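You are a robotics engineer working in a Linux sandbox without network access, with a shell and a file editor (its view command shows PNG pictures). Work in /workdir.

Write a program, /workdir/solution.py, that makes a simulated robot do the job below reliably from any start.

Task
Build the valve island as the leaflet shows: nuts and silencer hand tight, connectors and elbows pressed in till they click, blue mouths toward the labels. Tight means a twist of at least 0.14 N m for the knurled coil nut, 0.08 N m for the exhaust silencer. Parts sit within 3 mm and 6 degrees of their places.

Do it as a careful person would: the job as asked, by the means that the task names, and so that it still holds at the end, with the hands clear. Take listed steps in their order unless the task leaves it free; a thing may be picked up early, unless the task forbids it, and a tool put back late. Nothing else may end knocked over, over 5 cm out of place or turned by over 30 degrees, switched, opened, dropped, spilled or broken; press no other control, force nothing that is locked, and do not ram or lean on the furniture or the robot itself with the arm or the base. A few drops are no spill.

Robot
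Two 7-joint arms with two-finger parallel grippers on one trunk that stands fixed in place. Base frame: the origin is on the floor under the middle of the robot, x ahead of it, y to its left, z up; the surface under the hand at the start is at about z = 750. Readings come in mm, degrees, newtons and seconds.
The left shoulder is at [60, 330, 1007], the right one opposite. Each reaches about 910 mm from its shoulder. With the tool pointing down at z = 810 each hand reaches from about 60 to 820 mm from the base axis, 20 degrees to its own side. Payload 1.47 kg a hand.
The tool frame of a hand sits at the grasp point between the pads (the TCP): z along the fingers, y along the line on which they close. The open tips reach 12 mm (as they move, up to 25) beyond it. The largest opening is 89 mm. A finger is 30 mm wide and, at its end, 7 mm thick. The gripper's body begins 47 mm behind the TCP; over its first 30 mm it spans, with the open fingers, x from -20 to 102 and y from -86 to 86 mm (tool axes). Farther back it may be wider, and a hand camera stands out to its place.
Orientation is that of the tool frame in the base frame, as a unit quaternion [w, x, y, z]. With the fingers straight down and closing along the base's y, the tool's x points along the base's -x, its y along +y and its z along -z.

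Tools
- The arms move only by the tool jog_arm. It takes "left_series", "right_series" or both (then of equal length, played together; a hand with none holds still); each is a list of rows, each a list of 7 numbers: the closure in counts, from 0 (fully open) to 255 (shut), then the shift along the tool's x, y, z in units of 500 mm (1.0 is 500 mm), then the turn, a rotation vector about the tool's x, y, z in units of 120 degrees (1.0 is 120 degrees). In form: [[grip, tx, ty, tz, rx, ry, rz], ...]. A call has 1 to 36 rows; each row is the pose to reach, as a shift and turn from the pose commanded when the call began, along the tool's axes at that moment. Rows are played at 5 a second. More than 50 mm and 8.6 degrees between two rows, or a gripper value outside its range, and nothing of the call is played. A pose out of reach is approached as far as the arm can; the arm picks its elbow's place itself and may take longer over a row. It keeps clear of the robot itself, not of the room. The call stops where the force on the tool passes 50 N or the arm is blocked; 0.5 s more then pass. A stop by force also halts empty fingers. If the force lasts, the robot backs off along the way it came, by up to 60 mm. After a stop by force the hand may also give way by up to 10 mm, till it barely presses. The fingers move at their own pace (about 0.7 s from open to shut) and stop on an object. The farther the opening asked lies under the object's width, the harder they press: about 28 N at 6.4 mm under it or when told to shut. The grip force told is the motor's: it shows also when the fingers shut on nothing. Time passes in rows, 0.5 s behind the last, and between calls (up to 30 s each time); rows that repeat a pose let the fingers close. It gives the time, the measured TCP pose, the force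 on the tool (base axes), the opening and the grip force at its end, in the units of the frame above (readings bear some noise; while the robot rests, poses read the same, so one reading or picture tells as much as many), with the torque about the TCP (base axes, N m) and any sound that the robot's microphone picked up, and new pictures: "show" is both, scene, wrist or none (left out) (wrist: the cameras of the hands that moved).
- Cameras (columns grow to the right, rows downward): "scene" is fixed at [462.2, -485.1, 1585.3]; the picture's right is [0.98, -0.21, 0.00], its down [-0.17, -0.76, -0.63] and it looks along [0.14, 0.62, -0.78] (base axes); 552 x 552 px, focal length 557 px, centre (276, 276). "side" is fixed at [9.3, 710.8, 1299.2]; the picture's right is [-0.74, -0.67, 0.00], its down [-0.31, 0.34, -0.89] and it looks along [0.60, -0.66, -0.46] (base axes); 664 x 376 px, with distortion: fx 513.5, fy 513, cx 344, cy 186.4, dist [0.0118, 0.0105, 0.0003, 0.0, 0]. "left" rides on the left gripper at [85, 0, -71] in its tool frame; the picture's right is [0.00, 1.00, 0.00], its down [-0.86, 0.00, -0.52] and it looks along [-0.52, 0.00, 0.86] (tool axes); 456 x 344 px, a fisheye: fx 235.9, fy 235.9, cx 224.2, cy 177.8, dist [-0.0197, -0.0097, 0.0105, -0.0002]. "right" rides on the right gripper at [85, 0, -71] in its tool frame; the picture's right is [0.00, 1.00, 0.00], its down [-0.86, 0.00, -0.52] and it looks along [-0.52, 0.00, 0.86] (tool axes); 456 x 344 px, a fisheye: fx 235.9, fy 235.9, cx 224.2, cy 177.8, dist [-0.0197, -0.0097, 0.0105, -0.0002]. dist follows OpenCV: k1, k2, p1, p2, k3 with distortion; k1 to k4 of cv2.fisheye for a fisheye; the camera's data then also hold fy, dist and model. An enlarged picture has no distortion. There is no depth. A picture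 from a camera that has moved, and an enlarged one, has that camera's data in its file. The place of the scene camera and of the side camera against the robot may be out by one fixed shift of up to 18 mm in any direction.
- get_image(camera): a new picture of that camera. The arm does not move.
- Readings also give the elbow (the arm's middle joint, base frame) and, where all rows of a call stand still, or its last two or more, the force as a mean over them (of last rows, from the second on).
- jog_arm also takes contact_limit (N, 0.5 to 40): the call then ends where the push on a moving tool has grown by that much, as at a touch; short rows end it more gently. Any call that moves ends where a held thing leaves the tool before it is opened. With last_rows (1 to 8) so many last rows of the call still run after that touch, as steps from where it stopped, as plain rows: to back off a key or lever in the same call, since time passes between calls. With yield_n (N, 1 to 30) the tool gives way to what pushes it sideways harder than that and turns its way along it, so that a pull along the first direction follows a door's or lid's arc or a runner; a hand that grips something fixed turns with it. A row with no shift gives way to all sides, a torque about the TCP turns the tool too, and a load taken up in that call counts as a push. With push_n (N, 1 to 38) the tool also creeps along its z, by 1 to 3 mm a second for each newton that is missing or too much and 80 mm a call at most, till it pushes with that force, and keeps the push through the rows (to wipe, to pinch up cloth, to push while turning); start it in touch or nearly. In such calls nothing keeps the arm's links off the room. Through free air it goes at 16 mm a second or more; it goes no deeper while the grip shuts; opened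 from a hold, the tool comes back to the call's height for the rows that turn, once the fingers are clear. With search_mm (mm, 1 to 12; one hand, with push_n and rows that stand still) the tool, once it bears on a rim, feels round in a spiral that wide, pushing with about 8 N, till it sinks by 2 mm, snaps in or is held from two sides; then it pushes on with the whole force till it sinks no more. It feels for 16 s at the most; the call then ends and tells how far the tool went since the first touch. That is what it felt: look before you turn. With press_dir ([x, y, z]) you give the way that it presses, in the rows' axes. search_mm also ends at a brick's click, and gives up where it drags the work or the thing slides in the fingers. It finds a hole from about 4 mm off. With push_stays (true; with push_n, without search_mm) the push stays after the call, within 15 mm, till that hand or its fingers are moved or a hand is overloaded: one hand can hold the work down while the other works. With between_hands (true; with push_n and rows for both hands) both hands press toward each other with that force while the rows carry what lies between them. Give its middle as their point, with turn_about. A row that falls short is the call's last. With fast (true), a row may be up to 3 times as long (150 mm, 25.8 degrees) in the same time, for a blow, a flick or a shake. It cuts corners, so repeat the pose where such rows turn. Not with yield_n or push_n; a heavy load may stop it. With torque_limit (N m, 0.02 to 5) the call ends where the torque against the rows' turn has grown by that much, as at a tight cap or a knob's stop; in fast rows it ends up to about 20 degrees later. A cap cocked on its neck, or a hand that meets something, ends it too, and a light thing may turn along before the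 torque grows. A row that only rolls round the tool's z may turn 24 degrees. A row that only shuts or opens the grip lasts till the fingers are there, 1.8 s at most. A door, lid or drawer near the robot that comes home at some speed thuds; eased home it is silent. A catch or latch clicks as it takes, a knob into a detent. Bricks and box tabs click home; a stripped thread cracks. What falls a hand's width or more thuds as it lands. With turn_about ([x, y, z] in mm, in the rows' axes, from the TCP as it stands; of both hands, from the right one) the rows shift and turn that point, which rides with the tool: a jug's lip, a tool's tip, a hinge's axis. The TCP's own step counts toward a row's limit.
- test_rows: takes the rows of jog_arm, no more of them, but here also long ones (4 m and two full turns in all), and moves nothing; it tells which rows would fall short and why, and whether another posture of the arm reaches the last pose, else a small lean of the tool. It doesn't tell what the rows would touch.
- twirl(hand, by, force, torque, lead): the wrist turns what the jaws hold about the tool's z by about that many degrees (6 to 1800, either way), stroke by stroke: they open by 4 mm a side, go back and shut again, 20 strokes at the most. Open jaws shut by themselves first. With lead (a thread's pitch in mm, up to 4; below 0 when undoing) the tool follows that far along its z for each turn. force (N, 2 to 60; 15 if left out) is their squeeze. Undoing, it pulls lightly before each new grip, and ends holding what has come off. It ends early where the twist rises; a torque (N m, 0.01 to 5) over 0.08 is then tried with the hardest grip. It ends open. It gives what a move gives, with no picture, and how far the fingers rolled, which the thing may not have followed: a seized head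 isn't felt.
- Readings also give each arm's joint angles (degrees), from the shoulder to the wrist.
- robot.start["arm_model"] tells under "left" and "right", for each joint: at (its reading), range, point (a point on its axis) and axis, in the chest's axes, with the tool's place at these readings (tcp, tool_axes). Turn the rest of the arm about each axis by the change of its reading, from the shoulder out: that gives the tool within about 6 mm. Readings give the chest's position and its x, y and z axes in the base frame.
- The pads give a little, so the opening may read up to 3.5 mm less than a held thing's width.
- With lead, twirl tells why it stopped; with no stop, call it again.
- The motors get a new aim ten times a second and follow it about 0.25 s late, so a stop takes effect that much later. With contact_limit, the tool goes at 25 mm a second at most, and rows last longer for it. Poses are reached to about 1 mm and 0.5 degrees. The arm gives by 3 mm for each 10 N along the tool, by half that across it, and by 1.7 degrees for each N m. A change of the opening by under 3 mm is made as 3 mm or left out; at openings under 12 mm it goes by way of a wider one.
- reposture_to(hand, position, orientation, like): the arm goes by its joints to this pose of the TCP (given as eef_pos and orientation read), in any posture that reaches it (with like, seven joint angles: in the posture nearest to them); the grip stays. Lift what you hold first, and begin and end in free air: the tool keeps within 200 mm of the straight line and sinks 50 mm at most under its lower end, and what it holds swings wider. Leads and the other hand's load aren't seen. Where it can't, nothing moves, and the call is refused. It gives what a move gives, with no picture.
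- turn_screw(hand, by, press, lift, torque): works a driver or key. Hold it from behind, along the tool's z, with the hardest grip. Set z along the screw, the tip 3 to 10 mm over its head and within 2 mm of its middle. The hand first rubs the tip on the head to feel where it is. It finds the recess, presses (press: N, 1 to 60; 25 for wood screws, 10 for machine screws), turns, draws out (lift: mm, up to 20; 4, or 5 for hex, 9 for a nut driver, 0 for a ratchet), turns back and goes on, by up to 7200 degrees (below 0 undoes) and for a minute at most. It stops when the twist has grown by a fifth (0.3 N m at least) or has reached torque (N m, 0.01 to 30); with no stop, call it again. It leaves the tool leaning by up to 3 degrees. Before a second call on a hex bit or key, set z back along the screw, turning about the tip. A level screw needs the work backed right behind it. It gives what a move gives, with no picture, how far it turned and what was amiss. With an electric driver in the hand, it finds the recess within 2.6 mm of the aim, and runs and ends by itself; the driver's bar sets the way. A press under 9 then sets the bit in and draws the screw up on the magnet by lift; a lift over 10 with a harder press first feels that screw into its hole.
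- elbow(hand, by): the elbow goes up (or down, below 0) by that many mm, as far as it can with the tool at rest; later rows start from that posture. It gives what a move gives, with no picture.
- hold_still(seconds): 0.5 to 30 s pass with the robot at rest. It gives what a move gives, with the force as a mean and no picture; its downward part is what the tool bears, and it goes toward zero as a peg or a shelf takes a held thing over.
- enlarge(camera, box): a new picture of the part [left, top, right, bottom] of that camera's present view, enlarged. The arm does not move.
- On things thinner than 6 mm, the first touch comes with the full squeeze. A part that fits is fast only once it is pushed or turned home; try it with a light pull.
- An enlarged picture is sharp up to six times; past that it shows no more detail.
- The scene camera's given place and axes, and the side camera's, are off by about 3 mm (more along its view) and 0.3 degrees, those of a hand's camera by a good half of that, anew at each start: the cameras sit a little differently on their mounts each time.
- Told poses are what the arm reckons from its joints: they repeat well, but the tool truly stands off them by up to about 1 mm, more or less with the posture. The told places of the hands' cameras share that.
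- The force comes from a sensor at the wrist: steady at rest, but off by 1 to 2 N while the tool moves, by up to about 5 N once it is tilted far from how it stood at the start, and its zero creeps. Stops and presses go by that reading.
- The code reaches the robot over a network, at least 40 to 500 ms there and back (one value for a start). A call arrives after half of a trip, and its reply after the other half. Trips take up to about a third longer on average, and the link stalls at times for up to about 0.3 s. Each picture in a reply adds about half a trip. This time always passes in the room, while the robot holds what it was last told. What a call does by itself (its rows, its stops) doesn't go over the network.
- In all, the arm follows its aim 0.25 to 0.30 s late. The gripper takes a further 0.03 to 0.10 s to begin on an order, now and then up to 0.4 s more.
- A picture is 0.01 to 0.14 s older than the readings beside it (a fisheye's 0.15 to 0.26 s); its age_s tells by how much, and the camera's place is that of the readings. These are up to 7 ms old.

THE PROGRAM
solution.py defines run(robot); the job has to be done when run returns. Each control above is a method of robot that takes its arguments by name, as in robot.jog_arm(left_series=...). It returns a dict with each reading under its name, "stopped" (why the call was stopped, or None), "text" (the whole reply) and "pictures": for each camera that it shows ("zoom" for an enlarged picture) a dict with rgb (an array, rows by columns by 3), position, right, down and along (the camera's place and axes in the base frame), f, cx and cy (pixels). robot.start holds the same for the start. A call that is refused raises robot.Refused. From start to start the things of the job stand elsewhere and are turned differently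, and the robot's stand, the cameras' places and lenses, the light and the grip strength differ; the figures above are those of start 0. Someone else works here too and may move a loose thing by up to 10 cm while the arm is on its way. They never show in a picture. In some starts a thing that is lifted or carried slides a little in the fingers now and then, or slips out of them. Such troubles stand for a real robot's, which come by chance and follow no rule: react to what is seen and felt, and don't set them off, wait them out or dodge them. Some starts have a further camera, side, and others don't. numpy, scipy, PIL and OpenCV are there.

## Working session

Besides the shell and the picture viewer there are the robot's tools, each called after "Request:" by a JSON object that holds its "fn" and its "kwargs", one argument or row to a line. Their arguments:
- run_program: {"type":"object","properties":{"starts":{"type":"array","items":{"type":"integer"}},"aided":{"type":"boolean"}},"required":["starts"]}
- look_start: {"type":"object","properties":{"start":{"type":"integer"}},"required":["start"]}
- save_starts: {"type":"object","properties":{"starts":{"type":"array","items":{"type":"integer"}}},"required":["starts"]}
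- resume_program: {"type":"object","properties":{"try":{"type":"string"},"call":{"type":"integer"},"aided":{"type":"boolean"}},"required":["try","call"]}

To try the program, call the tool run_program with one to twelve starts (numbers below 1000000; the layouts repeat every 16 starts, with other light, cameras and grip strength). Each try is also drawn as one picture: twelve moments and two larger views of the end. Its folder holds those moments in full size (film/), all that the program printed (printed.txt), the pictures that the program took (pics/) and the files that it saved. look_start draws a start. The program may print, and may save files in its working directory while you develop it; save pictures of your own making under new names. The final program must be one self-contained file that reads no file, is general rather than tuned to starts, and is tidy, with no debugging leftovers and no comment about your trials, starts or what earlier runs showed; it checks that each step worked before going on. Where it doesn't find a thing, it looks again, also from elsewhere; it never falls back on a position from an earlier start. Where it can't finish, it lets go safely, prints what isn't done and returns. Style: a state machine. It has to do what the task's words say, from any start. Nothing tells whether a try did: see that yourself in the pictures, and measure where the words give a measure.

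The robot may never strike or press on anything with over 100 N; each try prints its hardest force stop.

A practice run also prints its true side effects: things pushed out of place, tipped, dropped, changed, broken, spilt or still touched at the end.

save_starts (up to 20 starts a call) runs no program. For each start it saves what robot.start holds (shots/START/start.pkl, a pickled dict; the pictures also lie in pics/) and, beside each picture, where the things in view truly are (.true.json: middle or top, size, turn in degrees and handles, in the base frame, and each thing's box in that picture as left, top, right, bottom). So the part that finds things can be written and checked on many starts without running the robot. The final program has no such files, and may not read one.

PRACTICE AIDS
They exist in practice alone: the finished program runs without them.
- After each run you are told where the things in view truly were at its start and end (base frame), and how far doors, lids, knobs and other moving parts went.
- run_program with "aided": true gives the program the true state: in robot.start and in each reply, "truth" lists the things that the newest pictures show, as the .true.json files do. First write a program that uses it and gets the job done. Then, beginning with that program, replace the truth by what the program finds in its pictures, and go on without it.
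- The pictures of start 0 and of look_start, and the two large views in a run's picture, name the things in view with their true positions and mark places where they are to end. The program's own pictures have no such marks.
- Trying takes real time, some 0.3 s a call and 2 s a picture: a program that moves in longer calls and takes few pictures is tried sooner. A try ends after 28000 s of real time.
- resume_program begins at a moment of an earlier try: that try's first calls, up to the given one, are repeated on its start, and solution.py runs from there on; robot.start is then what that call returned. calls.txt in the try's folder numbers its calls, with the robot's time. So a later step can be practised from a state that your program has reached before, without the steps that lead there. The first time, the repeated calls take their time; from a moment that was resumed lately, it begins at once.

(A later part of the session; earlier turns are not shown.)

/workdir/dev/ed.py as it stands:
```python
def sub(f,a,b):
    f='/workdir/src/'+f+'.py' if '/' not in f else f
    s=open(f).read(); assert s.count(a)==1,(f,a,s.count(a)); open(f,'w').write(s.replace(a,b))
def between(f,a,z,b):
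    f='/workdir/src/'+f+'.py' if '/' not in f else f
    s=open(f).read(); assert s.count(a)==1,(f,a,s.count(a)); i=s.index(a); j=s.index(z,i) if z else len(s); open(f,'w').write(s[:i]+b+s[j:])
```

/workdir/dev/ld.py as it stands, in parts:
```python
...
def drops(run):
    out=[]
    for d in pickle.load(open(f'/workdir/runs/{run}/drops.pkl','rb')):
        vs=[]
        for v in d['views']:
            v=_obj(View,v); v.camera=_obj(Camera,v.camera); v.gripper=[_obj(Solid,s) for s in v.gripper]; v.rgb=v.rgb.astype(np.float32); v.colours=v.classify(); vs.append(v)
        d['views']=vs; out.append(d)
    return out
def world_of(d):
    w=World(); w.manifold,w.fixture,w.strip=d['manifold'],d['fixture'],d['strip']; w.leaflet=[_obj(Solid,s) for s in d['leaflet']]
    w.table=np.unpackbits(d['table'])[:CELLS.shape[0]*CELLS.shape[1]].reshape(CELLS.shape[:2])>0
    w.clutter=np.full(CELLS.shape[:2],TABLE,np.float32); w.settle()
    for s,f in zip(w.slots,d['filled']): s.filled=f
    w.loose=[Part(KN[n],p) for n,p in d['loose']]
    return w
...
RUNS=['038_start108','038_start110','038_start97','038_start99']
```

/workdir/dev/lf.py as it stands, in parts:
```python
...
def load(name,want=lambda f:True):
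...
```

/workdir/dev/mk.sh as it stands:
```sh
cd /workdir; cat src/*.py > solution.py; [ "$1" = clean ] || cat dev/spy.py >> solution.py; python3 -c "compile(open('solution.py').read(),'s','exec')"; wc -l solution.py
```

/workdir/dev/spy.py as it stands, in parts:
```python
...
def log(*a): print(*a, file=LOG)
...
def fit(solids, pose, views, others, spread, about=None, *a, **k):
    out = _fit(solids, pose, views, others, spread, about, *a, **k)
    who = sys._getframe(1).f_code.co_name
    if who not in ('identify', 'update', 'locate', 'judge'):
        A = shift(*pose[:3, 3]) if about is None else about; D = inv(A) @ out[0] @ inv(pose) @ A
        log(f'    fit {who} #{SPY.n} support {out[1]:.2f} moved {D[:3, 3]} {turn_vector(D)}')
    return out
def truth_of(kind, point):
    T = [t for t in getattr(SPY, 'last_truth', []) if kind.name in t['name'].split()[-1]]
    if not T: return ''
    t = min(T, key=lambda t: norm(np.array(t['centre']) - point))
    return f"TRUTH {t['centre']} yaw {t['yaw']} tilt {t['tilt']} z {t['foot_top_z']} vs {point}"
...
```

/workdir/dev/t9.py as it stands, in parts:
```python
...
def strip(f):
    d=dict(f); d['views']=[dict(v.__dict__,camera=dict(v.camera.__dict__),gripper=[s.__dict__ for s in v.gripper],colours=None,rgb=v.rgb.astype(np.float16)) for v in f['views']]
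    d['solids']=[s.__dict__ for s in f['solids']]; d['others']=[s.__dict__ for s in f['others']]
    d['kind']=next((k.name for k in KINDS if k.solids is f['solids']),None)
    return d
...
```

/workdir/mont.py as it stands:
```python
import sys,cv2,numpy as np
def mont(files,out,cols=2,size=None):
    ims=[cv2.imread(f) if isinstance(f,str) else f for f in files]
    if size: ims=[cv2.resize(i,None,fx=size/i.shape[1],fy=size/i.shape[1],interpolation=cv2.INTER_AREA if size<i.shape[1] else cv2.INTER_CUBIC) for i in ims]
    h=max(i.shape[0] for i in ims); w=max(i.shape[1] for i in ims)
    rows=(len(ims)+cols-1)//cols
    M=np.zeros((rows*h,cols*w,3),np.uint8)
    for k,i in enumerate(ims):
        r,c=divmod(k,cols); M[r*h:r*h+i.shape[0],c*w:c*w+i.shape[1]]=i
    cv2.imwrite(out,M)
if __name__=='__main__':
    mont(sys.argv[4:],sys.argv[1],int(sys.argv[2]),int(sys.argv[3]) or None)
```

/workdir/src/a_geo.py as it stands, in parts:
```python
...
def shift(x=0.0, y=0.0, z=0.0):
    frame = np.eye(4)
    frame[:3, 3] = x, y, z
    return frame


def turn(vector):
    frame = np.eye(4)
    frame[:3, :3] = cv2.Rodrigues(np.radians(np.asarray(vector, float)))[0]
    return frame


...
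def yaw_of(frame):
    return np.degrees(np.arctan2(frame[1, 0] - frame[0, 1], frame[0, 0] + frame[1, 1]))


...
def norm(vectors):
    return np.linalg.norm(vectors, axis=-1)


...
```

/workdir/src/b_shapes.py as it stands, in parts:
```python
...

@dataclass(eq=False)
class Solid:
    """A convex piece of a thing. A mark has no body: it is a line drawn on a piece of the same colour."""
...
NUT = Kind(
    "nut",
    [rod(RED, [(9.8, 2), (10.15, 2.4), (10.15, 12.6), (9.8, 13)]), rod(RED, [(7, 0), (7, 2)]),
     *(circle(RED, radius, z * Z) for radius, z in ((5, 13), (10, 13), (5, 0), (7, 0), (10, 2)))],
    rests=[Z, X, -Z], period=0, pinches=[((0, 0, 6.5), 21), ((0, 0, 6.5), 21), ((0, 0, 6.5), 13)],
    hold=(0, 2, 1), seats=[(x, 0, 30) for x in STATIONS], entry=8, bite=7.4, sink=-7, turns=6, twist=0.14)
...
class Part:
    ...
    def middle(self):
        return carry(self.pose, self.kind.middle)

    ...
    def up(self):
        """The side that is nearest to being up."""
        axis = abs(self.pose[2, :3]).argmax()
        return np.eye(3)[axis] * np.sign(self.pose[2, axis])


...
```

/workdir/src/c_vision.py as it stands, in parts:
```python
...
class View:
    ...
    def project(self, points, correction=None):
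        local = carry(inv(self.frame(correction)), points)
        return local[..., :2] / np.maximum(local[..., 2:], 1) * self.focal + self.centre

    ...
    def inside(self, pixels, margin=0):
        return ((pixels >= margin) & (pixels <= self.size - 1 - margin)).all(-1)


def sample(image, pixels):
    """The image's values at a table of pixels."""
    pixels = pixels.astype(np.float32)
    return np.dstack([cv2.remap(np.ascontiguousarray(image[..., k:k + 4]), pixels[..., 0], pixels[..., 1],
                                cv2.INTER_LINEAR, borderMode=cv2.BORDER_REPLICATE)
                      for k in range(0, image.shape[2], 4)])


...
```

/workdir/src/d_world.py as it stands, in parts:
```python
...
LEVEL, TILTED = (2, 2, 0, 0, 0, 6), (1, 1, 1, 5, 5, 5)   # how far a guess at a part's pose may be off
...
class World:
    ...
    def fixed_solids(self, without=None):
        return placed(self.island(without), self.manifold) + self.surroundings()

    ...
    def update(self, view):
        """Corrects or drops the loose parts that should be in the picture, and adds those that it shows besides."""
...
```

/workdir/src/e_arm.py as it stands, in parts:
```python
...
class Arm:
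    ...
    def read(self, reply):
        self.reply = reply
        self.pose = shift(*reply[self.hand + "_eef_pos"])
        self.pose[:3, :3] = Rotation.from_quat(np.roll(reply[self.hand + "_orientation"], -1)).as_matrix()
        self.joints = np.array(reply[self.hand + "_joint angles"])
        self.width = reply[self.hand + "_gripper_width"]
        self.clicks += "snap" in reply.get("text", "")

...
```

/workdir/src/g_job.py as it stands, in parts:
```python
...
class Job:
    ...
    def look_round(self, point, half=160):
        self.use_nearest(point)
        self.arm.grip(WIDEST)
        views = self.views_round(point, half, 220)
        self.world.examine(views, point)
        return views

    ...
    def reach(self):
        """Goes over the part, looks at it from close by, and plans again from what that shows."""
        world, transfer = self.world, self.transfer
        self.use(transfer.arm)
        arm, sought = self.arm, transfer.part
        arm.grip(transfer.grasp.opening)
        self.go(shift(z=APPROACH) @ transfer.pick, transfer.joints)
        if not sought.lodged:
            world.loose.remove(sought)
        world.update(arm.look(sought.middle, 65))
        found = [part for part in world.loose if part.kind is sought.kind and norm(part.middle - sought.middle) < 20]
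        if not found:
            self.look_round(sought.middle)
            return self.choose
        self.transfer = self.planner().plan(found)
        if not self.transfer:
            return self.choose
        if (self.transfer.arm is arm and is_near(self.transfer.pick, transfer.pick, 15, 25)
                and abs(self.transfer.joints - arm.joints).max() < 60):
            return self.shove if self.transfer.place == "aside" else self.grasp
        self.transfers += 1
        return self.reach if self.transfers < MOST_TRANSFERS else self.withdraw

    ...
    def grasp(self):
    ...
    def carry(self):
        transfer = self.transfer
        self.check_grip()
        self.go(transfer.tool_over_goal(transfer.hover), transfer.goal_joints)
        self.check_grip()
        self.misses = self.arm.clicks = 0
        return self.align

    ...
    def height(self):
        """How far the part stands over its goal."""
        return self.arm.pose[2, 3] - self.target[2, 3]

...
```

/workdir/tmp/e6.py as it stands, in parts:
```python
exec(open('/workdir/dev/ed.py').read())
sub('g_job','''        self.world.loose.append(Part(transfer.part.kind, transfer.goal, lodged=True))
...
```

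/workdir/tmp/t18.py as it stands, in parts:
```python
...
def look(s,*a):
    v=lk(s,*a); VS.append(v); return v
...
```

```bash
cd /workdir && cat dev/spy.py dev/drop.py tmp/t28.py dev/lf.py dev/ld.py dev/sum.py
```

```text
# ---- practice only
import pickle, time, sys, traceback
np.set_printoptions(precision=1, suppress=True, linewidth=200)
import collections
REAL = collections.Counter()
LOG = open('log.txt', 'w', buffering=1)
def log(*a): print(*a, file=LOG)
class Spy:
    def __init__(s, robot):
        s._r = robot; s.start = robot.start; s.Refused = robot.Refused; s.n = 0; s.truth = {}; s.time = 0
        s.rec = open('replies.pkl', 'wb') if type(robot).__name__ != 'Fake' else None
        s.keep(robot.start)
    def keep(s, r):
        if s.rec:
            if isinstance(r, dict): r = dict(r, pictures={k: dict(p, rgb=cv2.imencode('.png', p['rgb'])[1]) for k, p in r.get('pictures', {}).items()})
            pickle.dump(r, s.rec); s.rec.flush()
    def __getattr__(s, name):
        def call(**k):
            s.n += 1; t0 = time.time()
            try: r = getattr(s._r, name)(**k)
            except s.Refused as e:
                s.keep(str(e)); log(f'    #{s.n} {name} REFUSED {str(e)[:150]}'); raise
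            REAL[name + '+search' * ('search_mm' in k)] += time.time() - t0
            s.keep(r); s.time = r.get('time', s.time)
            if isinstance(r.get('truth'), list): s.last_truth = r['truth']
            if name not in ('enlarge', 'hold_still'):
                h = k.get('hand') or ('left' if 'left_series' in k else 'right')
                extra = [l for l in r['text'].split('\n') if 'heard' in l or 'reach' in l]
                log(f"    #{s.n} {name[:3]} {h[0]} t{r['time']:.0f} r{time.time()-t0:.0f} {np.array(r[h+'_eef_pos'])} F{r[h+'_force']} M{r[h+'_wrist_torque'][2]} w{r[h+'_gripper_width']}/{r[h+'_gripper_force']} J{np.round(r[h+'_joint angles']).astype(int).tolist()}",
                    {a: b for a, b in k.items() if ('limit' in a or a in ('fast', 'search_mm')) and b} or '', (r['stopped'] or '').replace('the force on the tool changed by as much as was asked; the commanded pose','CONTACT')[:70], *extra)
            return r
        return call
_fit = fit
def fit(solids, pose, views, others, spread, about=None, *a, **k):
    out = _fit(solids, pose, views, others, spread, about, *a, **k)
    who = sys._getframe(1).f_code.co_name
    if who not in ('identify', 'update', 'locate', 'judge'):
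        A = shift(*pose[:3, 3]) if about is None else about; D = inv(A) @ out[0] @ inv(pose) @ A
        log(f'    fit {who} #{SPY.n} support {out[1]:.2f} moved {D[:3, 3]} {turn_vector(D)}')
    return out
def truth_of(kind, point):
    T = [t for t in getattr(SPY, 'last_truth', []) if kind.name in t['name'].split()[-1]]
    if not T: return ''
    t = min(T, key=lambda t: norm(np.array(t['centre']) - point))
    return f"TRUTH {t['centre']} yaw {t['yaw']} tilt {t['tilt']} z {t['foot_top_z']} vs {point}"
def _wrap(name):
    old = getattr(Job, name)
    def state(self):
        t = self.transfer
        log(f'{name} t{SPY.time:.0f} cpu{time.process_time():.0f}', f'{t.arm.hand} {t.part.kind.name} {t.part.middle} up{t.part.up} -> {t.place} {t.goal[:3,3]} pen{t.grasp.penalty:.0f}' if name in ('reach', 'grasp') else '',
            truth_of(t.part.kind, t.part.middle) if name == 'grasp' else '')
        try: nxt = old(self)
        except Setback as e: log('SETBACK', name, e); raise
        if name == 'align': log('   ', truth_of(t.part.kind, carry(self.arm.pose @ t.held, t.part.kind.middle)), 'goal', t.goal[:3, 3], round(yaw_of(t.goal), 1))
        if name in ('lower', 'press', 'feel'): log(f'    height {self.height():.1f} off {(self.arm.pose - self.target)[:2, 3]}')
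        if name == 'inspect': log('   ', truth_of(t.part.kind, carry(t.goal, t.part.kind.middle)))
        if name in ('calibrate', 'search', 'survey', 'look_closer', 'shove'): log('   ', self.world.manifold[:3, 3], self.world.strip[:3, 3], [(p.kind.name + '*' * int(p.lodged), p.middle.round().astype(int).tolist()) for p in self.world.loose], 'riddles', [r.round().tolist() for r in self.world.riddles])
        return nxt
    state.__name__ = name
    setattr(Job, name, state)
for _n in 'survey calibrate search look_closer choose reach shove grasp carry align lower feel back_off press screw release inspect put_down recover review withdraw'.split():
    if hasattr(Job, _n): _wrap(_n)
def run(robot):
    global SPY, JOB
    SPY = Spy(robot); JOB = Job(SPY)
    try: JOB.run()
    except Exception: log(traceback.format_exc()); raise
    log(f'END t{SPY.time:.0f} cpu{time.process_time():.0f} calls {SPY.n} real { {k: round(v) for k, v in REAL.items()} }')

import copy
def sv(v): return dict(v.__dict__,camera=copy.deepcopy(v.camera.__dict__),gripper=[s.__dict__ for s in v.gripper],colours=None,rgb=np.uint8(np.clip(v.rgb+.5,0,255)))
def run(robot):
    global SPY, JOB
    SPY = Spy(robot); J = JOB = Job(SPY); rng = np.random.default_rng(int(robot.start['left_eef_pos'][0]*10+robot.start['pictures']['left']['rgb'].sum()%1000)); OUT=[]
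    arm=J.arms[1]
    try:
        c=np.array([3.,0,0]); rows=[np.r_[c-carry(turn(a*Z),c)+Z*a/360,0,0,a] for a in (23.5,47,70.5)]
        log('ECC',arm.play(rows,torque_limit=0.16),arm.reply['text'][:300])
    except SPY.Refused as e: log('ECC refused',e)
    W=J.world
    def until(state,stop):
        while state and not stop(state): state=state()
        return state
    def fit_coils(n): until(J.choose,lambda s:s.__name__=='choose' and sum(x.filled for x in W.slots)>=n)
    until(J.survey,lambda s:s.__name__=='choose')
    dropped=[]
    def drop(kind,spot=None):
        J.slot=next(s for s in W.slots if s.kind is not kind); J.transfers=0; J.failed_picks=[]
        pl=J.planner(); J.transfer=pl.plan([p for p in W.loose if p.kind is kind and not W.is_on_manifold(p) and norm(p.middle-W.middle)<480],(pl.clear_away,))
        if not J.transfer: return
        try:
            s=until(J.reach,lambda s:s.__name__ in('carry','choose','withdraw'))
            if s.__name__!='carry': return
            t=J.transfer; arm=J.arm
            spot=carry(W.manifold,[rng.uniform(-20,200),rng.uniform(-45,45),0]) if spot is None else spot
            for yaw in rng.permutation(np.arange(0,360,30)):
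                goal=shift(*spot[:2],PLATE_TOP+rng.uniform(68,85))@turn(yaw*Z)@kind.resting(t.part.up); tool=goal@inv(t.held)
                if arm.postures([tool])[1][0]: break
            else: raise Setback('no pose')
            J.go(tool); way=inv(arm.aim)[:3,:3]@np.r_[rng.uniform(-8,8,2),0]
            arm.opening=t.grasp.opening+8; arm.play([np.r_[way*k,0,0,0] for k in (1,2,3)]); J.holding=False
            arm.lift(60); dropped.append((kind.name,spot))
        except (Setback,SPY.Refused) as e:
            log('DROP failed',e); J.arm.grip(60); J.holding=False; J.arm.lift(70)
    def views(n):
        J.use_nearest(W.middle); J.arm.grip(WIDEST)
        for point,half,height in [(W.middle,160,220)]+[(d[1],80,180) for d in dropped[-n:]]:
            try: vs=J.views_round(point,half,3,height)
            except Setback as e: log('VIEWS failed',e); continue
            OUT.append(dict(views=[sv(v) for v in vs],point=point,half=half,truth=SPY.last_truth,manifold=W.manifold,fixture=W.fixture,strip=W.strip,table=np.packbits(W.table),
               leaflet=[s.__dict__ for s in W.leaflet],filled=[s.filled for s in W.slots],loose=[(p.kind.name,p.pose) for p in W.loose],dropped=list(dropped)))
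        pickle.dump(OUT,open('drops.pkl','wb'))
    def at(k,n): return carry(W.manifold,[-20+220*(k+rng.uniform(.1,.9))/n,rng.uniform(-45,45),0])
    if W.manifold[0,3]>590 or abs(W.manifold[1,3]-162)<10:
        fit_coils(1)
        for k in range(3): drop(COIL,at(k+.6,3.6)); views(1)
        groups=[(NUT,NUT),(NUT,NUT),(SILENCER,ELBOW),(CONNECTOR,CONNECTOR)]
    else:
        fit_coils(4)
        groups=[(CONNECTOR,NUT),(ELBOW,NUT),(CONNECTOR,SILENCER),(ELBOW,NUT),(CONNECTOR,NUT),(ELBOW,CONNECTOR)]
    for g in groups:
        for k,kind in zip(rng.permutation(2),g): drop(kind,at(k,2))
        views(2)
    log('END')
exec(open('/workdir/dev/ld.py').read())
cv2.setNumThreads(1)
R=np.arange(5,10.1,.5)
def prof(v,pose,near=True):
    top=carry(pose,13*Z); e=(v.eye-top)*(1,1,0); e/=norm(e)
    dirs=np.array([carry(turn(a*Z),e) for a in (range(-60,61,10) if near else range(0,360,15))])
    red=sample(v.rgb,v.project(top+dirs[:,None]*R[:,None]))[...,0]
    p=np.median(red/red[:,[2]],0); return p
def show(tag,v,pose):
    p=prof(v,pose); print(tag,'%.1f px/mm'%(v.focal/norm(v.eye-pose[:3,3])),'%2.0f'%np.degrees(np.arccos((v.eye-pose[:3,3])[2]/norm(v.eye-pose[:3,3]))),p.round(2),prof(v,pose,False)[5:8].round(2))
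for r in RUNS:
    seen=[]
    for d in drops(r):
        w=world_of(d)
        for t in d['truth']:
            if 'nut' not in t['name'].split()[-1] or (t['tilt']>5 and t['tilt']<175) or (d['half']!=80): continue
            c=np.array(t['centre'],float); vs=[v for v in d['views'] if v.inside(v.project(c),25)]
            if len(vs)<2 or t['centre'] in seen: continue
            seen.append(t['centre'])
            for v in vs:
                pose,s=fit(NUT.solids,shift(*c-6.5*Z),[v],w.fixed_solids(),LEVEL); show(f"{t['tilt']:3} {s:.2f}",v,pose)
for r in ('039_start116','039_start121','039_start124','037_start107'):
    for d in load(r,lambda d:d['kind']=='nut' and d['who'] in('loose',) and d['pose'][2,2]>.9): show(r[-3:]+d['who'][:5],d['views'][0],d['out'][0])
"""loads cached fits with the present sources"""
import sys,pickle,glob
sys.path.insert(0,'/workdir')
exec(open('/workdir/dev/replay.py').read())
for _f in sorted(glob.glob('/workdir/src/*.py')): exec(compile(open(_f).read(),_f,'exec'))
np.set_printoptions(precision=2,suppress=True,linewidth=200)
def _obj(C,d):
    o=C.__new__(C); o.__dict__.update(d); return o
def load(name,want=lambda f:True):
    out=[]
    for d in pickle.load(open(f'/workdir/tmp/f{name}.pkl','rb')):
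        if not want(d): continue
        vs=[]
        if name<'038':
            for s in d['others']+d['solids']+[s for v in d['views'] for s in v['gripper']]:
                if s['colour']==7: s['colour']=8
        for v in d['views']:
            v=_obj(View,v); v.camera=_obj(Camera,v.camera); v.gripper=[_obj(Solid,s) for s in v.gripper]; v.rgb=v.rgb.astype(np.float32); v.colours=v.classify(); vs.append(v)
        d['views']=vs; d['others']=[_obj(Solid,s) for s in d['others']]; d['solids']=[_obj(Solid,s) for s in d['solids']]
        d['K']=next((k for k in KINDS if k.name==d['kind']),None); out.append(d)
    return out
G=globals()
exec(open('/workdir/dev/lf.py').read())
KN={k.name:k for k in KINDS}
def drops(run):
    out=[]
    for d in pickle.load(open(f'/workdir/runs/{run}/drops.pkl','rb')):
        vs=[]
        for v in d['views']:
            v=_obj(View,v); v.camera=_obj(Camera,v.camera); v.gripper=[_obj(Solid,s) for s in v.gripper]; v.rgb=v.rgb.astype(np.float32); v.colours=v.classify(); vs.append(v)
        d['views']=vs; out.append(d)
    return out
def world_of(d):
    w=World(); w.manifold,w.fixture,w.strip=d['manifold'],d['fixture'],d['strip']; w.leaflet=[_obj(Solid,s) for s in d['leaflet']]
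    w.table=np.unpackbits(d['table'])[:CELLS.shape[0]*CELLS.shape[1]].reshape(CELLS.shape[:2])>0
    w.clutter=np.full(CELLS.shape[:2],TABLE,np.float32); w.settle()
    for s,f in zip(w.slots,d['filled']): s.filled=f
    w.loose=[Part(KN[n],p) for n,p in d['loose']]
    return w
def bgr(v): return np.uint8(np.clip(v.rgb,0,255))[...,::-1].copy()
RUNS=['038_start108','038_start110','038_start97','038_start99']
"""sum.py run : a short account of each try of that run"""
import re,sys,glob,collections
for d in sorted(sum((glob.glob(f'/workdir/runs/{r}*') for r in sys.argv[1:]),[])):
    try: L=open(d+'/log.txt').read().split('\n')
    except OSError: print(d,'no log'); continue
    print(d.split('/')[-1],[l for l in L if l.startswith('END')],open(d+'/printed.txt').read().strip().split('\n')[-1][:150])
    out={}; st=None; key=None; ev=[]; n=0; sup=collections.defaultdict(list); cnt=collections.Counter()
    for l in L:
        m=re.match(r'    #(\d+)',l)
        if m: n=int(m[1])
        if l and l[0]!=' ': st=l.split()[0]; cnt[st]+=1
        if l.startswith('grasp'): w=l.split(); key=(w[4],re.search(r'-> (\w+)',l)[1]); hand=w[3][0]
        if l.startswith('put_down'): key=(key[0],'table')
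        if l.startswith('    height') and st!='press':
            h=l.split()[1]; off=','.join(re.search(r'\[(.*)\]',l)[1].split())
            if st=='lower': out.setdefault(key,[]).append(hand+h)
            else: out[key][-1]+=f'>{h}({off})'
        if l.startswith('SETBACK') or 'REFUSED' in l or l.startswith(('put_down','search','back_off','retake','Trace')): ev.append(f'#{n} '+l.strip()[:70].split(' cpu')[0]+f' [{key and key[0]}]')
        m=re.match(r'    fit (\S+) #\d+ support (\S+)',l)
        if m and m[1]!='<genexpr>': sup[m[1]].append(float(m[2]))
    print('   ',' | '.join(f"{k[0][:4]} {k[1]} {' '.join(v) if k[1]!='table' else len(v)}" for k,v in out.items()))
    print('    min support',{k[:14]:min(v) for k,v in sup.items()},'reach',cnt['reach'],'grasp',cnt['grasp'])
    for e in ev[:14]: print('   ',e)
```

```bash
cd /workdir && cat > tmp/e1.py <<'EOF'
exec(open('/workdir/dev/ed.py').read())
sub('d_world','''@dataclass(eq=False)
class Slot:''','''def flat_nut(view, middle):
    """The pose of a nut that lies flat: where its collar is up, a shaded step shows beside it."""
    toward = (view.eye - middle) * (1, 1, 0)
    ways = np.array([carry(turn(angle * Z), toward / norm(toward)) for angle in range(-60, 61, 10)])
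    rings = middle + NUT.middle + ways[:, None] * np.c_[[6, 7, 7.5, 8]]
    red = sample(view.rgb, view.project(rings))[..., 0] + 1
    collar_up = np.median(red / red[:, :1], 0).min() < 0.9
    return shift(*middle) @ turn(180 * X * collar_up) @ shift(*-NUT.middle)


@dataclass(eq=False)
class Slot:''')
sub('g_job','''        world.update(arm.look(sought.middle, 65))
        found = [part for part in world.loose if part.kind is sought.kind and norm(part.middle - sought.middle) < 20]
        if not found:
            self.look_round(sought.middle)
            return self.choose
''','''        view = arm.look(sought.middle, 65)
        world.update(view)
        found = [part for part in world.loose if part.kind is sought.kind and norm(part.middle - sought.middle) < 20]
        if not found:
            self.look_round(sought.middle)
            return self.choose
        for part in found:
            if part.kind is NUT and part.level and part.up[2]:
                part.pose = flat_nut(view, part.middle)
''')
EOF
python3 tmp/e1.py && cat > tmp/t29.py <<'EOF'
exec(open('/workdir/dev/ld.py').read())
cv2.setNumThreads(1)
print(NUT.middle)
for r in RUNS:
    seen=[]
    for d in drops(r):
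        w=world_of(d)
        for t in d['truth']:
            if 'nut' not in t['name'].split()[-1] or (t['tilt']>5 and t['tilt']<175) or (d['half']!=80): continue
            c=np.array(t['centre'],float); vs=[v for v in d['views'] if v.inside(v.project(c),25)]
            if len(vs)<2 or t['centre'] in seen: continue
            seen.append(t['centre']); o=[]
            for v in vs:
                for flip in (0,1):
                    pose,s=fit(NUT.solids,shift(*c)@turn(180*X*flip)@shift(*-NUT.middle),[v],w.fixed_solids(),LEVEL); o.append(int(flat_nut(v,carry(pose,NUT.middle))[2,2]))
            print(t['tilt'],o)
for r in ('039_start116','039_start121','039_start124','037_start107'):
    print(r,[int(flat_nut(d['views'][0],carry(d['out'][0],NUT.middle))[2,2]) for d in load(r,lambda d:d['kind']=='nut' and d['who'] in('loose',) and d['pose'][2,2]>.9)])
EOF
python3 tmp/t29.py
```

```text
[0.  0.  6.5]
0 [1, 1, 1, 1, 1, 1]
0 [1, 1, 1, 1, 1, 1]
0 [1, 1, 1, 1, 1, 1]
0 [1, 1, 1, 1, 1, 1]
0 [1, 1, 1, 1, 1, 1]
180 [-1, -1, -1, -1, -1, -1]
180 [-1, -1, -1, -1, -1, -1]
039_start116 [1, 1, 1, 1]
039_start121 [1, 1, 1, 1, 1, 1, 1]
039_start124 [1, 1, 1, 1]
037_start107 [1, 1, 1, 1, 1]
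```

```bash
cd /workdir && sh dev/mk.sh && df -h /workdir | tail -1 && du -sh runs tmp
```

```text
1958 solution.py
/dev/vda        252G  6.9G   75G   9% /
2.2G	runs
3.1G	tmp
```

Request:
{"fn": "run_program", "kwargs": {
  "starts": [142,129,131,143]
}}

```text
start 142: the program crashed; ended at 156 s after 77 calls; force stops 0; side effects: none; picture: runs/040_start142/film.png
truly, at the start (base frame, mm): valve coil middle [621.0, 204.0, 765.0], turned 109.0 degrees; valve coil middle [512.0, 247.0, 765.0], turned 100.0 degrees; valve coil middle [730.0, -8.0, 765.0], turned 161.0 degrees; valve coil middle [478.0, 185.0, 765.0], turned 64.0 degrees; knurled coil nut middle [561.0, 326.0, 756.0], turned 39.0 degrees; knurled coil nut middle [371.0, 146.0, 756.0], turned -38.0 degrees; knurled coil nut middle [675.0, 99.0, 756.0], turned -78.0 degrees; knurled coil nut middle [637.0, 21.0, 756.0], turned 120.0 degrees; coil connector middle [670.0, -65.0, 761.0], turned 142.0 degrees; coil connector middle [541.0, -230.0, 761.0], turned -73.0 degrees; coil connector middle [673.0, -125.0, 761.0], turned 56.0 degrees; coil connector middle [400.0, -53.0, 761.0], turned 106.0 degrees; air elbow middle [724.0, -197.0, 757.0], turned 131.0 degrees; air elbow middle [455.0, -231.0, 757.0], turned -122.0 degrees; air elbow middle [368.0, 39.0, 757.0], turned -141.0 degrees; air elbow middle [585.0, -100.0, 759.0], turned 15.0 degrees
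truly, at the end (base frame, mm): valve coil middle [621.0, 204.0, 765.0], turned 109.0 degrees; valve coil middle [512.0, 247.0, 765.0], turned 100.0 degrees; valve coil middle [730.0, -8.0, 765.0], turned 161.0 degrees; valve coil middle [478.0, 185.0, 765.0], turned 64.0 degrees; knurled coil nut middle [561.0, 326.0, 756.0], turned 39.0 degrees; knurled coil nut middle [371.0, 146.0, 756.0], turned -38.0 degrees; knurled coil nut middle [675.0, 99.0, 756.0], turned -78.0 degrees; knurled coil nut middle [637.0, 21.0, 756.0], turned 120.0 degrees; coil connector middle [670.0, -65.0, 761.0], turned 142.0 degrees; coil connector middle [541.0, -230.0, 761.0], turned -73.0 degrees; coil connector middle [673.0, -125.0, 761.0], turned 56.0 degrees; coil connector middle [400.0, -53.0, 761.0], turned 106.0 degrees; air elbow middle [724.0, -197.0, 757.0], turned 131.0 degrees; air elbow middle [455.0, -231.0, 757.0], turned -122.0 degrees; air elbow middle [368.0, 39.0, 757.0], turned -141.0 degrees; air elbow middle [585.0, -100.0, 759.0], turned 15.0 degrees
Traceback (most recent call last):
  File "solution.py", line 1956, in run
    try: JOB.run()
         ~~~~~~~^^
  File "solution.py", line 1434, in run
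    state = state()
  File "solution.py", line 1941, in state
    truth_of(t.part.kind, t.part.middle) if name == 'grasp' else '')
    ~~~~~~~~^^^^^^^^^^^^^^^^^^^^^^^^^^^^
  File "solution.py", line 1932, in truth_of
    T = [t for t in getattr(SPY, 'last_truth', []) if kind.name in t['name'].split()[-1]]
                    ~~~~~~~^^^^^^^^^^^^^^^^^^^^^^^
TypeError: 'function' object is not iterable

start 129: the program crashed; ended at 118 s after 75 calls; force stops 0; side effects: none; picture: runs/040_start129/film.png
truly, at the start (base frame, mm): valve coil middle [365.0, 29.0, 765.0], turned -46.0 degrees; valve coil middle [565.0, 200.0, 765.0], turned 102.0 degrees; valve coil middle [453.0, 165.0, 765.0], turned -17.0 degrees; valve coil middle [629.0, 286.0, 765.0], turned 139.0 degrees; knurled coil nut middle [621.0, 144.0, 756.0], turned 4.0 degrees; knurled coil nut middle [690.0, 147.0, 756.0], turned 162.0 degrees; knurled coil nut middle [377.0, 333.0, 756.0], turned -139.0 degrees; knurled coil nut middle [373.0, 186.0, 756.0], turned 1.0 degrees; coil connector middle [308.0, -162.0, 761.0], turned 6.0 degrees; coil connector middle [544.0, -371.0, 761.0], turned -115.0 degrees; coil connector middle [436.0, -217.0, 761.0], turned 41.0 degrees; coil connector middle [290.0, -255.0, 761.0], turned -118.0 degrees; air elbow middle [659.0, -31.0, 757.0], turned 129.0 degrees; air elbow middle [702.0, -129.0, 757.0], turned 105.0 degrees; air elbow middle [621.0, 67.0, 757.0], turned 119.0 degrees; air elbow middle [369.0, -64.0, 757.0], turned -164.0 degrees
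truly, at the end (base frame, mm): valve coil middle [365.0, 29.0, 765.0], turned -46.0 degrees; valve coil middle [565.0, 200.0, 765.0], turned 102.0 degrees; valve coil middle [453.0, 165.0, 765.0], turned -17.0 degrees; valve coil middle [629.0, 286.0, 765.0], turned 139.0 degrees; knurled coil nut middle [621.0, 144.0, 756.0], turned 4.0 degrees; knurled coil nut middle [690.0, 147.0, 756.0], turned 162.0 degrees; knurled coil nut middle [377.0, 333.0, 756.0], turned -139.0 degrees; knurled coil nut middle [373.0, 186.0, 756.0], turned 1.0 degrees; coil connector middle [308.0, -162.0, 761.0], turned 6.0 degrees; coil connector middle [544.0, -371.0, 761.0], turned -115.0 degrees; coil connector middle [436.0, -217.0, 761.0], turned 41.0 degrees; coil connector middle [290.0, -255.0, 761.0], turned -118.0 degrees; air elbow middle [659.0, -31.0, 757.0], turned 129.0 degrees; air elbow middle [702.0, -129.0, 757.0], turned 105.0 degrees; air elbow middle [621.0, 67.0, 757.0], turned 119.0 degrees; air elbow middle [369.0, -64.0, 757.0], turned -164.0 degrees
Traceback (most recent call last):
  File "solution.py", line 1956, in run
    try: JOB.run()
         ~~~~~~~^^
  File "solution.py", line 1434, in run
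    state = state()
  File "solution.py", line 1941, in state
    truth_of(t.part.kind, t.part.middle) if name == 'grasp' else '')
    ~~~~~~~~^^^^^^^^^^^^^^^^^^^^^^^^^^^^
  File "solution.py", line 1932, in truth_of
    T = [t for t in getattr(SPY, 'last_truth', []) if kind.name in t['name'].split()[-1]]
                    ~~~~~~~^^^^^^^^^^^^^^^^^^^^^^^
TypeError: 'function' object is not iterable

start 131: the program crashed; ended at 125 s after 75 calls; force stops 0; side effects: none; picture: runs/040_start131/film.png
truly, at the start (base frame, mm): valve coil middle [424.0, 147.0, 765.0], turned -104.0 degrees; valve coil middle [574.0, 368.0, 765.0], turned -21.0 degrees; valve coil middle [469.0, 1.0, 765.0], turned -62.0 degrees; valve coil middle [790.0, 181.0, 765.0], turned 160.0 degrees; knurled coil nut middle [571.0, 276.0, 756.0], turned -7.0 degrees; knurled coil nut middle [739.0, 195.0, 756.0], turned -98.0 degrees; knurled coil nut middle [595.0, 191.0, 756.0], turned 127.0 degrees; knurled coil nut middle [680.0, 240.0, 756.0], turned -137.0 degrees; coil connector middle [616.0, -237.0, 761.0], turned -26.0 degrees; coil connector middle [562.0, -255.0, 761.0], turned 28.0 degrees; coil connector middle [761.0, 22.0, 761.0], turned -156.0 degrees; coil connector middle [429.0, -125.0, 761.0], turned -134.0 degrees; air elbow middle [784.0, -52.0, 757.0], turned -132.0 degrees; air elbow middle [735.0, -338.0, 757.0], turned -135.0 degrees; air elbow middle [542.0, -359.0, 757.0], turned 128.0 degrees; air elbow middle [495.0, -300.0, 757.0], turned -113.0 degrees
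truly, at the end (base frame, mm): valve coil middle [424.0, 147.0, 765.0], turned -104.0 degrees; valve coil middle [574.0, 368.0, 765.0], turned -21.0 degrees; valve coil middle [469.0, 1.0, 765.0], turned -62.0 degrees; valve coil middle [790.0, 181.0, 765.0], turned 160.0 degrees; knurled coil nut middle [571.0, 276.0, 756.0], turned -7.0 degrees; knurled coil nut middle [739.0, 195.0, 756.0], turned -98.0 degrees; knurled coil nut middle [595.0, 191.0, 756.0], turned 127.0 degrees; knurled coil nut middle [680.0, 240.0, 756.0], turned -137.0 degrees; coil connector middle [616.0, -237.0, 761.0], turned -26.0 degrees; coil connector middle [562.0, -255.0, 761.0], turned 28.0 degrees; coil connector middle [761.0, 22.0, 761.0], turned -156.0 degrees; coil connector middle [429.0, -125.0, 761.0], turned -134.0 degrees; air elbow middle [784.0, -52.0, 757.0], turned -132.0 degrees; air elbow middle [735.0, -338.0, 757.0], turned -135.0 degrees; air elbow middle [542.0, -359.0, 757.0], turned 128.0 degrees; air elbow middle [495.0, -300.0, 757.0], turned -113.0 degrees
Traceback (most recent call last):
  File "solution.py", line 1956, in run
    try: JOB.run()
         ~~~~~~~^^
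  File "solution.py", line 1434, in run
    state = state()
  File "solution.py", line 1941, in state
    truth_of(t.part.kind, t.part.middle) if name == 'grasp' else '')
    ~~~~~~~~^^^^^^^^^^^^^^^^^^^^^^^^^^^^
  File "solution.py", line 1932, in truth_of
    T = [t for t in getattr(SPY, 'last_truth', []) if kind.name in t['name'].split()[-1]]
                    ~~~~~~~^^^^^^^^^^^^^^^^^^^^^^^
TypeError: 'function' object is not iterable

start 143: the program crashed; ended at 139 s after 77 calls; force stops 0; side effects: none; picture: runs/040_start143/film.png
truly, at the start (base frame, mm): valve coil middle [559.0, 146.0, 765.0], turned 80.0 degrees; valve coil middle [347.0, 87.0, 765.0], turned 19.0 degrees; valve coil middle [654.0, 38.0, 765.0], turned 102.0 degrees; valve coil middle [559.0, 246.0, 765.0], turned 84.0 degrees; knurled coil nut middle [560.0, -280.0, 756.0], turned 137.0 degrees; knurled coil nut middle [648.0, 159.0, 756.0], turned 8.0 degrees; knurled coil nut middle [323.0, -69.0, 756.0], turned 127.0 degrees; knurled coil nut middle [481.0, 110.0, 756.0], turned -30.0 degrees; coil connector middle [293.0, -193.0, 761.0], turned 123.0 degrees; coil connector middle [391.0, -261.0, 761.0], turned 27.0 degrees; coil connector middle [535.0, -353.0, 761.0], turned -72.0 degrees; coil connector middle [447.0, -452.0, 761.0], turned -145.0 degrees; air elbow middle [481.0, -269.0, 757.0], turned -45.0 degrees; air elbow middle [573.0, 82.0, 757.0], turned 78.0 degrees; air elbow middle [639.0, -59.0, 757.0], turned 144.0 degrees; air elbow middle [705.0, -390.0, 757.0], turned -86.0 degrees
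truly, at the end (base frame, mm): valve coil middle [559.0, 146.0, 765.0], turned 80.0 degrees; valve coil middle [347.0, 87.0, 765.0], turned 19.0 degrees; valve coil middle [654.0, 38.0, 765.0], turned 102.0 degrees; valve coil middle [559.0, 246.0, 765.0], turned 84.0 degrees; knurled coil nut middle [560.0, -280.0, 756.0], turned 137.0 degrees; knurled coil nut middle [648.0, 159.0, 756.0], turned 8.0 degrees; knurled coil nut middle [323.0, -69.0, 756.0], turned 127.0 degrees; knurled coil nut middle [481.0, 110.0, 756.0], turned -30.0 degrees; coil connector middle [293.0, -193.0, 761.0], turned 123.0 degrees; coil connector middle [391.0, -261.0, 761.0], turned 27.0 degrees; coil connector middle [535.0, -353.0, 761.0], turned -72.0 degrees; coil connector middle [447.0, -452.0, 761.0], turned -145.0 degrees; air elbow middle [481.0, -269.0, 757.0], turned -45.0 degrees; air elbow middle [573.0, 82.0, 757.0], turned 78.0 degrees; air elbow middle [639.0, -59.0, 757.0], turned 144.0 degrees; air elbow middle [705.0, -390.0, 757.0], turned -86.0 degrees
Traceback (most recent call last):
  File "solution.py", line 1956, in run
    try: JOB.run()
         ~~~~~~~^^
  File "solution.py", line 1434, in run
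    state = state()
  File "solution.py", line 1941, in state
    truth_of(t.part.kind, t.part.middle) if name == 'grasp' else '')
    ~~~~~~~~^^^^^^^^^^^^^^^^^^^^^^^^^^^^
  File "solution.py", line 1932, in truth_of
    T = [t for t in getattr(SPY, 'last_truth', []) if kind.name in t['name'].split()[-1]]
                    ~~~~~~~^^^^^^^^^^^^^^^^^^^^^^^
TypeError: 'function' object is not iterable
```

```bash
cd /workdir && cat dev/replay.py && python3 - <<'EOF'
s=open('dev/spy.py').read()
s=s.replace("s.truth = {}; s.time = 0","s.last_truth = []; s.time = 0")
s=s.replace("getattr(SPY, 'last_truth', [])","SPY.last_truth")
a=s.index("def _wrap(name):"); z=s.index("for _n in 'survey")
s=s[:a]+'''def _safely(f):
    try: f()
    except Exception: log('LOGGER', traceback.format_exc()[-300:].replace('\\n', ' '))
def _wrap(name):
    old = getattr(Job, name)
    def state(self):
        t = self.transfer
        def before():
            log(f'{name} t{SPY.time:.0f} cpu{time.process_time():.0f}', f'{t.arm.hand} {t.part.kind.name} {t.part.middle} up{t.part.up} -> {t.place} {t.goal[:3,3]} pen{t.grasp.penalty:.0f}' if name in ('reach', 'grasp') else '',
                truth_of(t.part.kind, t.part.middle) if name == 'grasp' else '')
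        def after():
            if name == 'align': log('   ', truth_of(t.part.kind, carry(self.arm.pose @ t.held, t.part.kind.middle)), 'goal', t.goal[:3, 3], round(yaw_of(t.goal), 1))
            if name in ('lower', 'press', 'feel'): log(f'    height {self.height():.1f} off {(self.arm.pose - self.target)[:2, 3]}')
            if name == 'inspect': log('   ', truth_of(t.part.kind, carry(t.goal, t.part.kind.middle)))
            if name in ('calibrate', 'search', 'survey', 'look_closer', 'shove'): log('   ', self.world.manifold[:3, 3], self.world.strip[:3, 3], [(p.kind.name + '*' * int(p.lodged), p.middle.round().astype(int).tolist()) for p in self.world.loose], 'riddles', [r.round().tolist() for r in self.world.riddles])
        _safely(before)
        try: nxt = old(self)
        except Setback as e: log('SETBACK', name, e); raise
        _safely(after)
        return nxt
    state.__name__ = name
    setattr(Job, name, state)
'''+s[z:]
open('dev/spy.py','w').write(s)
EOF
sh dev/mk.sh; grep -v '^    #' runs/040_start142/log.txt | cut -c1-900 | head -40
```

```text
"""replay(run) re-runs that run's own solution on its recorded replies; FITS collects the calls of fit."""
import sys,os,pickle,glob,copy
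sys.path.insert(0,'/workdir')
import numpy as np, cv2
from mont import mont
class Done(BaseException): pass
class Fake:
    replay=True
    class Refused(Exception): pass
    def __init__(s,d,upto): s.f=open(d+'/replies.pkl','rb'); s.n=-1; s.upto=upto; s.start=s.next()
    def next(s):
        s.n+=1
        if s.n>s.upto: raise Done
        try: r=pickle.load(s.f)
        except EOFError: raise Done
        if isinstance(r,str): raise s.Refused(r)
        r['pictures']={k:dict(p,rgb=cv2.imdecode(p['rgb'],1)) for k,p in r['pictures'].items()}
        return r
    def __getattr__(s,n): return lambda **k: s.next()
def replay(run,upto=10**6,G=None,want=lambda who,n:True):
    d=glob.glob(f'/workdir/runs/{run}*')[0]; G=G if G is not None else {}; os.chdir('/workdir/tmp')
    exec(compile(open(d+'/solution.py').read(),d+'/solution.py','exec'),G)
    FITS=[]; inner=G['_fit']
    def hook(solids,pose,views,others,spread,about=None,*a,**k):
        out=inner(solids,pose,views,others,spread,about,*a,**k); who=sys._getframe(2).f_code.co_name
        if who not in('identify','update','locate') and want(who,G['SPY'].n):
            vs=[copy.copy(v) for v in views]
            for v in vs: v.gripper=list(v.gripper); v.camera=copy.deepcopy(v.camera)
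            FITS.append(dict(who=who,n=G['SPY'].n,solids=solids,pose=pose,views=vs,others=others,spread=spread,about=about,out=out,truth=getattr(G['SPY'],'last_truth',None)))
        return out
    G['_fit']=hook
    try: G['run'](Fake(d,upto))
    except Done: pass
    os.chdir('/workdir'); return FITS
def overlay(G,v,solids,others,scale=2,crop=True,reach=4):
    im=cv2.resize(np.uint8(np.clip((v.rgb/255)**0.7*255,0,255))[...,::-1],None,fx=scale,fy=scale,interpolation=cv2.INTER_CUBIC)
    p,n,i,o=G['outline'](v,solids,others,3); px=v.project(p); off,cl=G['find_edges'](v,px,n,i,o,reach)
    for q,f,c in zip((px+.5)*scale-.5,off,cl):
        cv2.circle(im,tuple((q*16).round().astype(int)),14,(0,255,0) if abs(f)<1.2 and c>.4 else (0,0,255) if c>.4 else (255,0,255),-1,cv2.LINE_AA,4)
    if crop and len(px):
        c=(px.min(0)+px.max(0))/2*scale; r=(px.max(0)-px.min(0)).max()/2*scale+20
        im=cv2.getRectSubPix(im,(int(2*r),int(2*r)),tuple(map(float,c)))
    return im
1965 solution.py
survey t0 cpu1  
    [ 506.2 -116.3  782. ] [ 628.5 -262.7  772. ] [('connector', [398, -55, 761]), ('elbow', [453, -233, 757]), ('elbow', [367, 38, 757]), ('connector', [672, -127, 761]), ('connector', [667, -67, 761]), ('coil', [729, -9, 765]), ('connector', [540, -232, 761]), ('nut', [635, 20, 756]), ('elbow', [723, -199, 757]), ('elbow', [584, -104, 757]), ('silencer', [631, -319, 758]), ('nut', [674, 97, 756]), ('coil', [477, 184, 765]), ('nut', [370, 145, 756]), ('coil', [512, 246, 765]), ('coil', [620, 202, 765]), ('nut', [561, 324, 756])] riddles []
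calibrate t37 cpu15  
    fit <genexpr> #47 support 0.54 moved [0.9 1.  1. ] [ 0.   0.  -0.1]
    fit <genexpr> #47 support 0.70 moved [0.9 1.  0.9] [ 0.   0.  -0.1]
    fit calibrate_camera #47 support 0.88 moved [-0.3  0.2  0.1] [0. 0. 0.]
    fit calibrate_camera #47 support 0.94 moved [-0.  -0.1 -0. ] [ 0. -0. -0.]
    fit calibrate_camera #47 support 0.88 moved [0.  0.  0.1] [0. 0. 0.]
    fit calibrate_camera #47 support 0.94 moved [-0. -0. -0.] [ 0. -0. -0.]
    fit <genexpr> #62 support 0.36 moved [1.4 1.8 0.9] [0.  0.  0.3]
    fit <genexpr> #62 support 0.32 moved [1.4 1.8 0.8] [0.  0.  0.3]
    fit calibrate_camera #62 support 0.88 moved [-0.5 -0.5  0. ] [0. 0. 0.]
    fit calibrate_camera #62 support 0.92 moved [-0.1  0.1  0. ] [ 0. -0. -0.]
    fit calibrate_camera #62 support 0.88 moved [-0. -0. -0.] [ 0.   0.  -0.1]
    fit calibrate_camera #62 support 0.92 moved [-0.  0.  0.] [ 0. -0. -0.]
    fit <genexpr> #71 support 0.89 moved [1.7 2.8 0.8] [ 0.   0.  -0.1]
    fit <genexpr> #71 support 0.95 moved [1.7 2.8 0.6] [ 0.   0.  -0.1]
    [512.1  62.2 782. ] [630.2 -92.  772. ] [('connector', [400, -53, 761]), ('elbow', [455, -231, 757]), ('elbow', [368, 39, 757]), ('connector', [673, -124, 761]), ('connector', [670, -65, 761]), ('coil', [731, -7, 765]), ('connector', [541, -230, 761]), ('nut', [637, 22, 756]), ('elbow', [724, -197, 757]), ('silencer', [633, -317, 758]), ('nut', [676, 98, 756]), ('coil', [478, 186, 765]), ('nut', [370, 147, 756]), ('coil', [513, 246, 765]), ('coil', [620, 202, 765]), ('nut', [561, 324, 756]), ('elbow', [585, -100, 757])] riddles []
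choose t133 cpu54  
reach t133 cpu54 left coil [620.4 202.5 765. ] up[0. 0. 1.] -> seat [512.1  62.2 782. ] pen0 
Traceback (most recent call last):
  File "solution.py", line 1956, in run
    try: JOB.run()
         ~~~~~~~^^
  File "solution.py", line 1434, in run
    state = state()
  File "solution.py", line 1941, in state
    truth_of(t.part.kind, t.part.middle) if name == 'grasp' else '')
    ~~~~~~~~^^^^^^^^^^^^^^^^^^^^^^^^^^^^
  File "solution.py", line 1932, in truth_of
    T = [t for t in getattr(SPY, 'last_truth', []) if kind.name in t['name'].split()[-1]]
                    ~~~~~~~^^^^^^^^^^^^^^^^^^^^^^^
TypeError: 'function' object is not iterable
```

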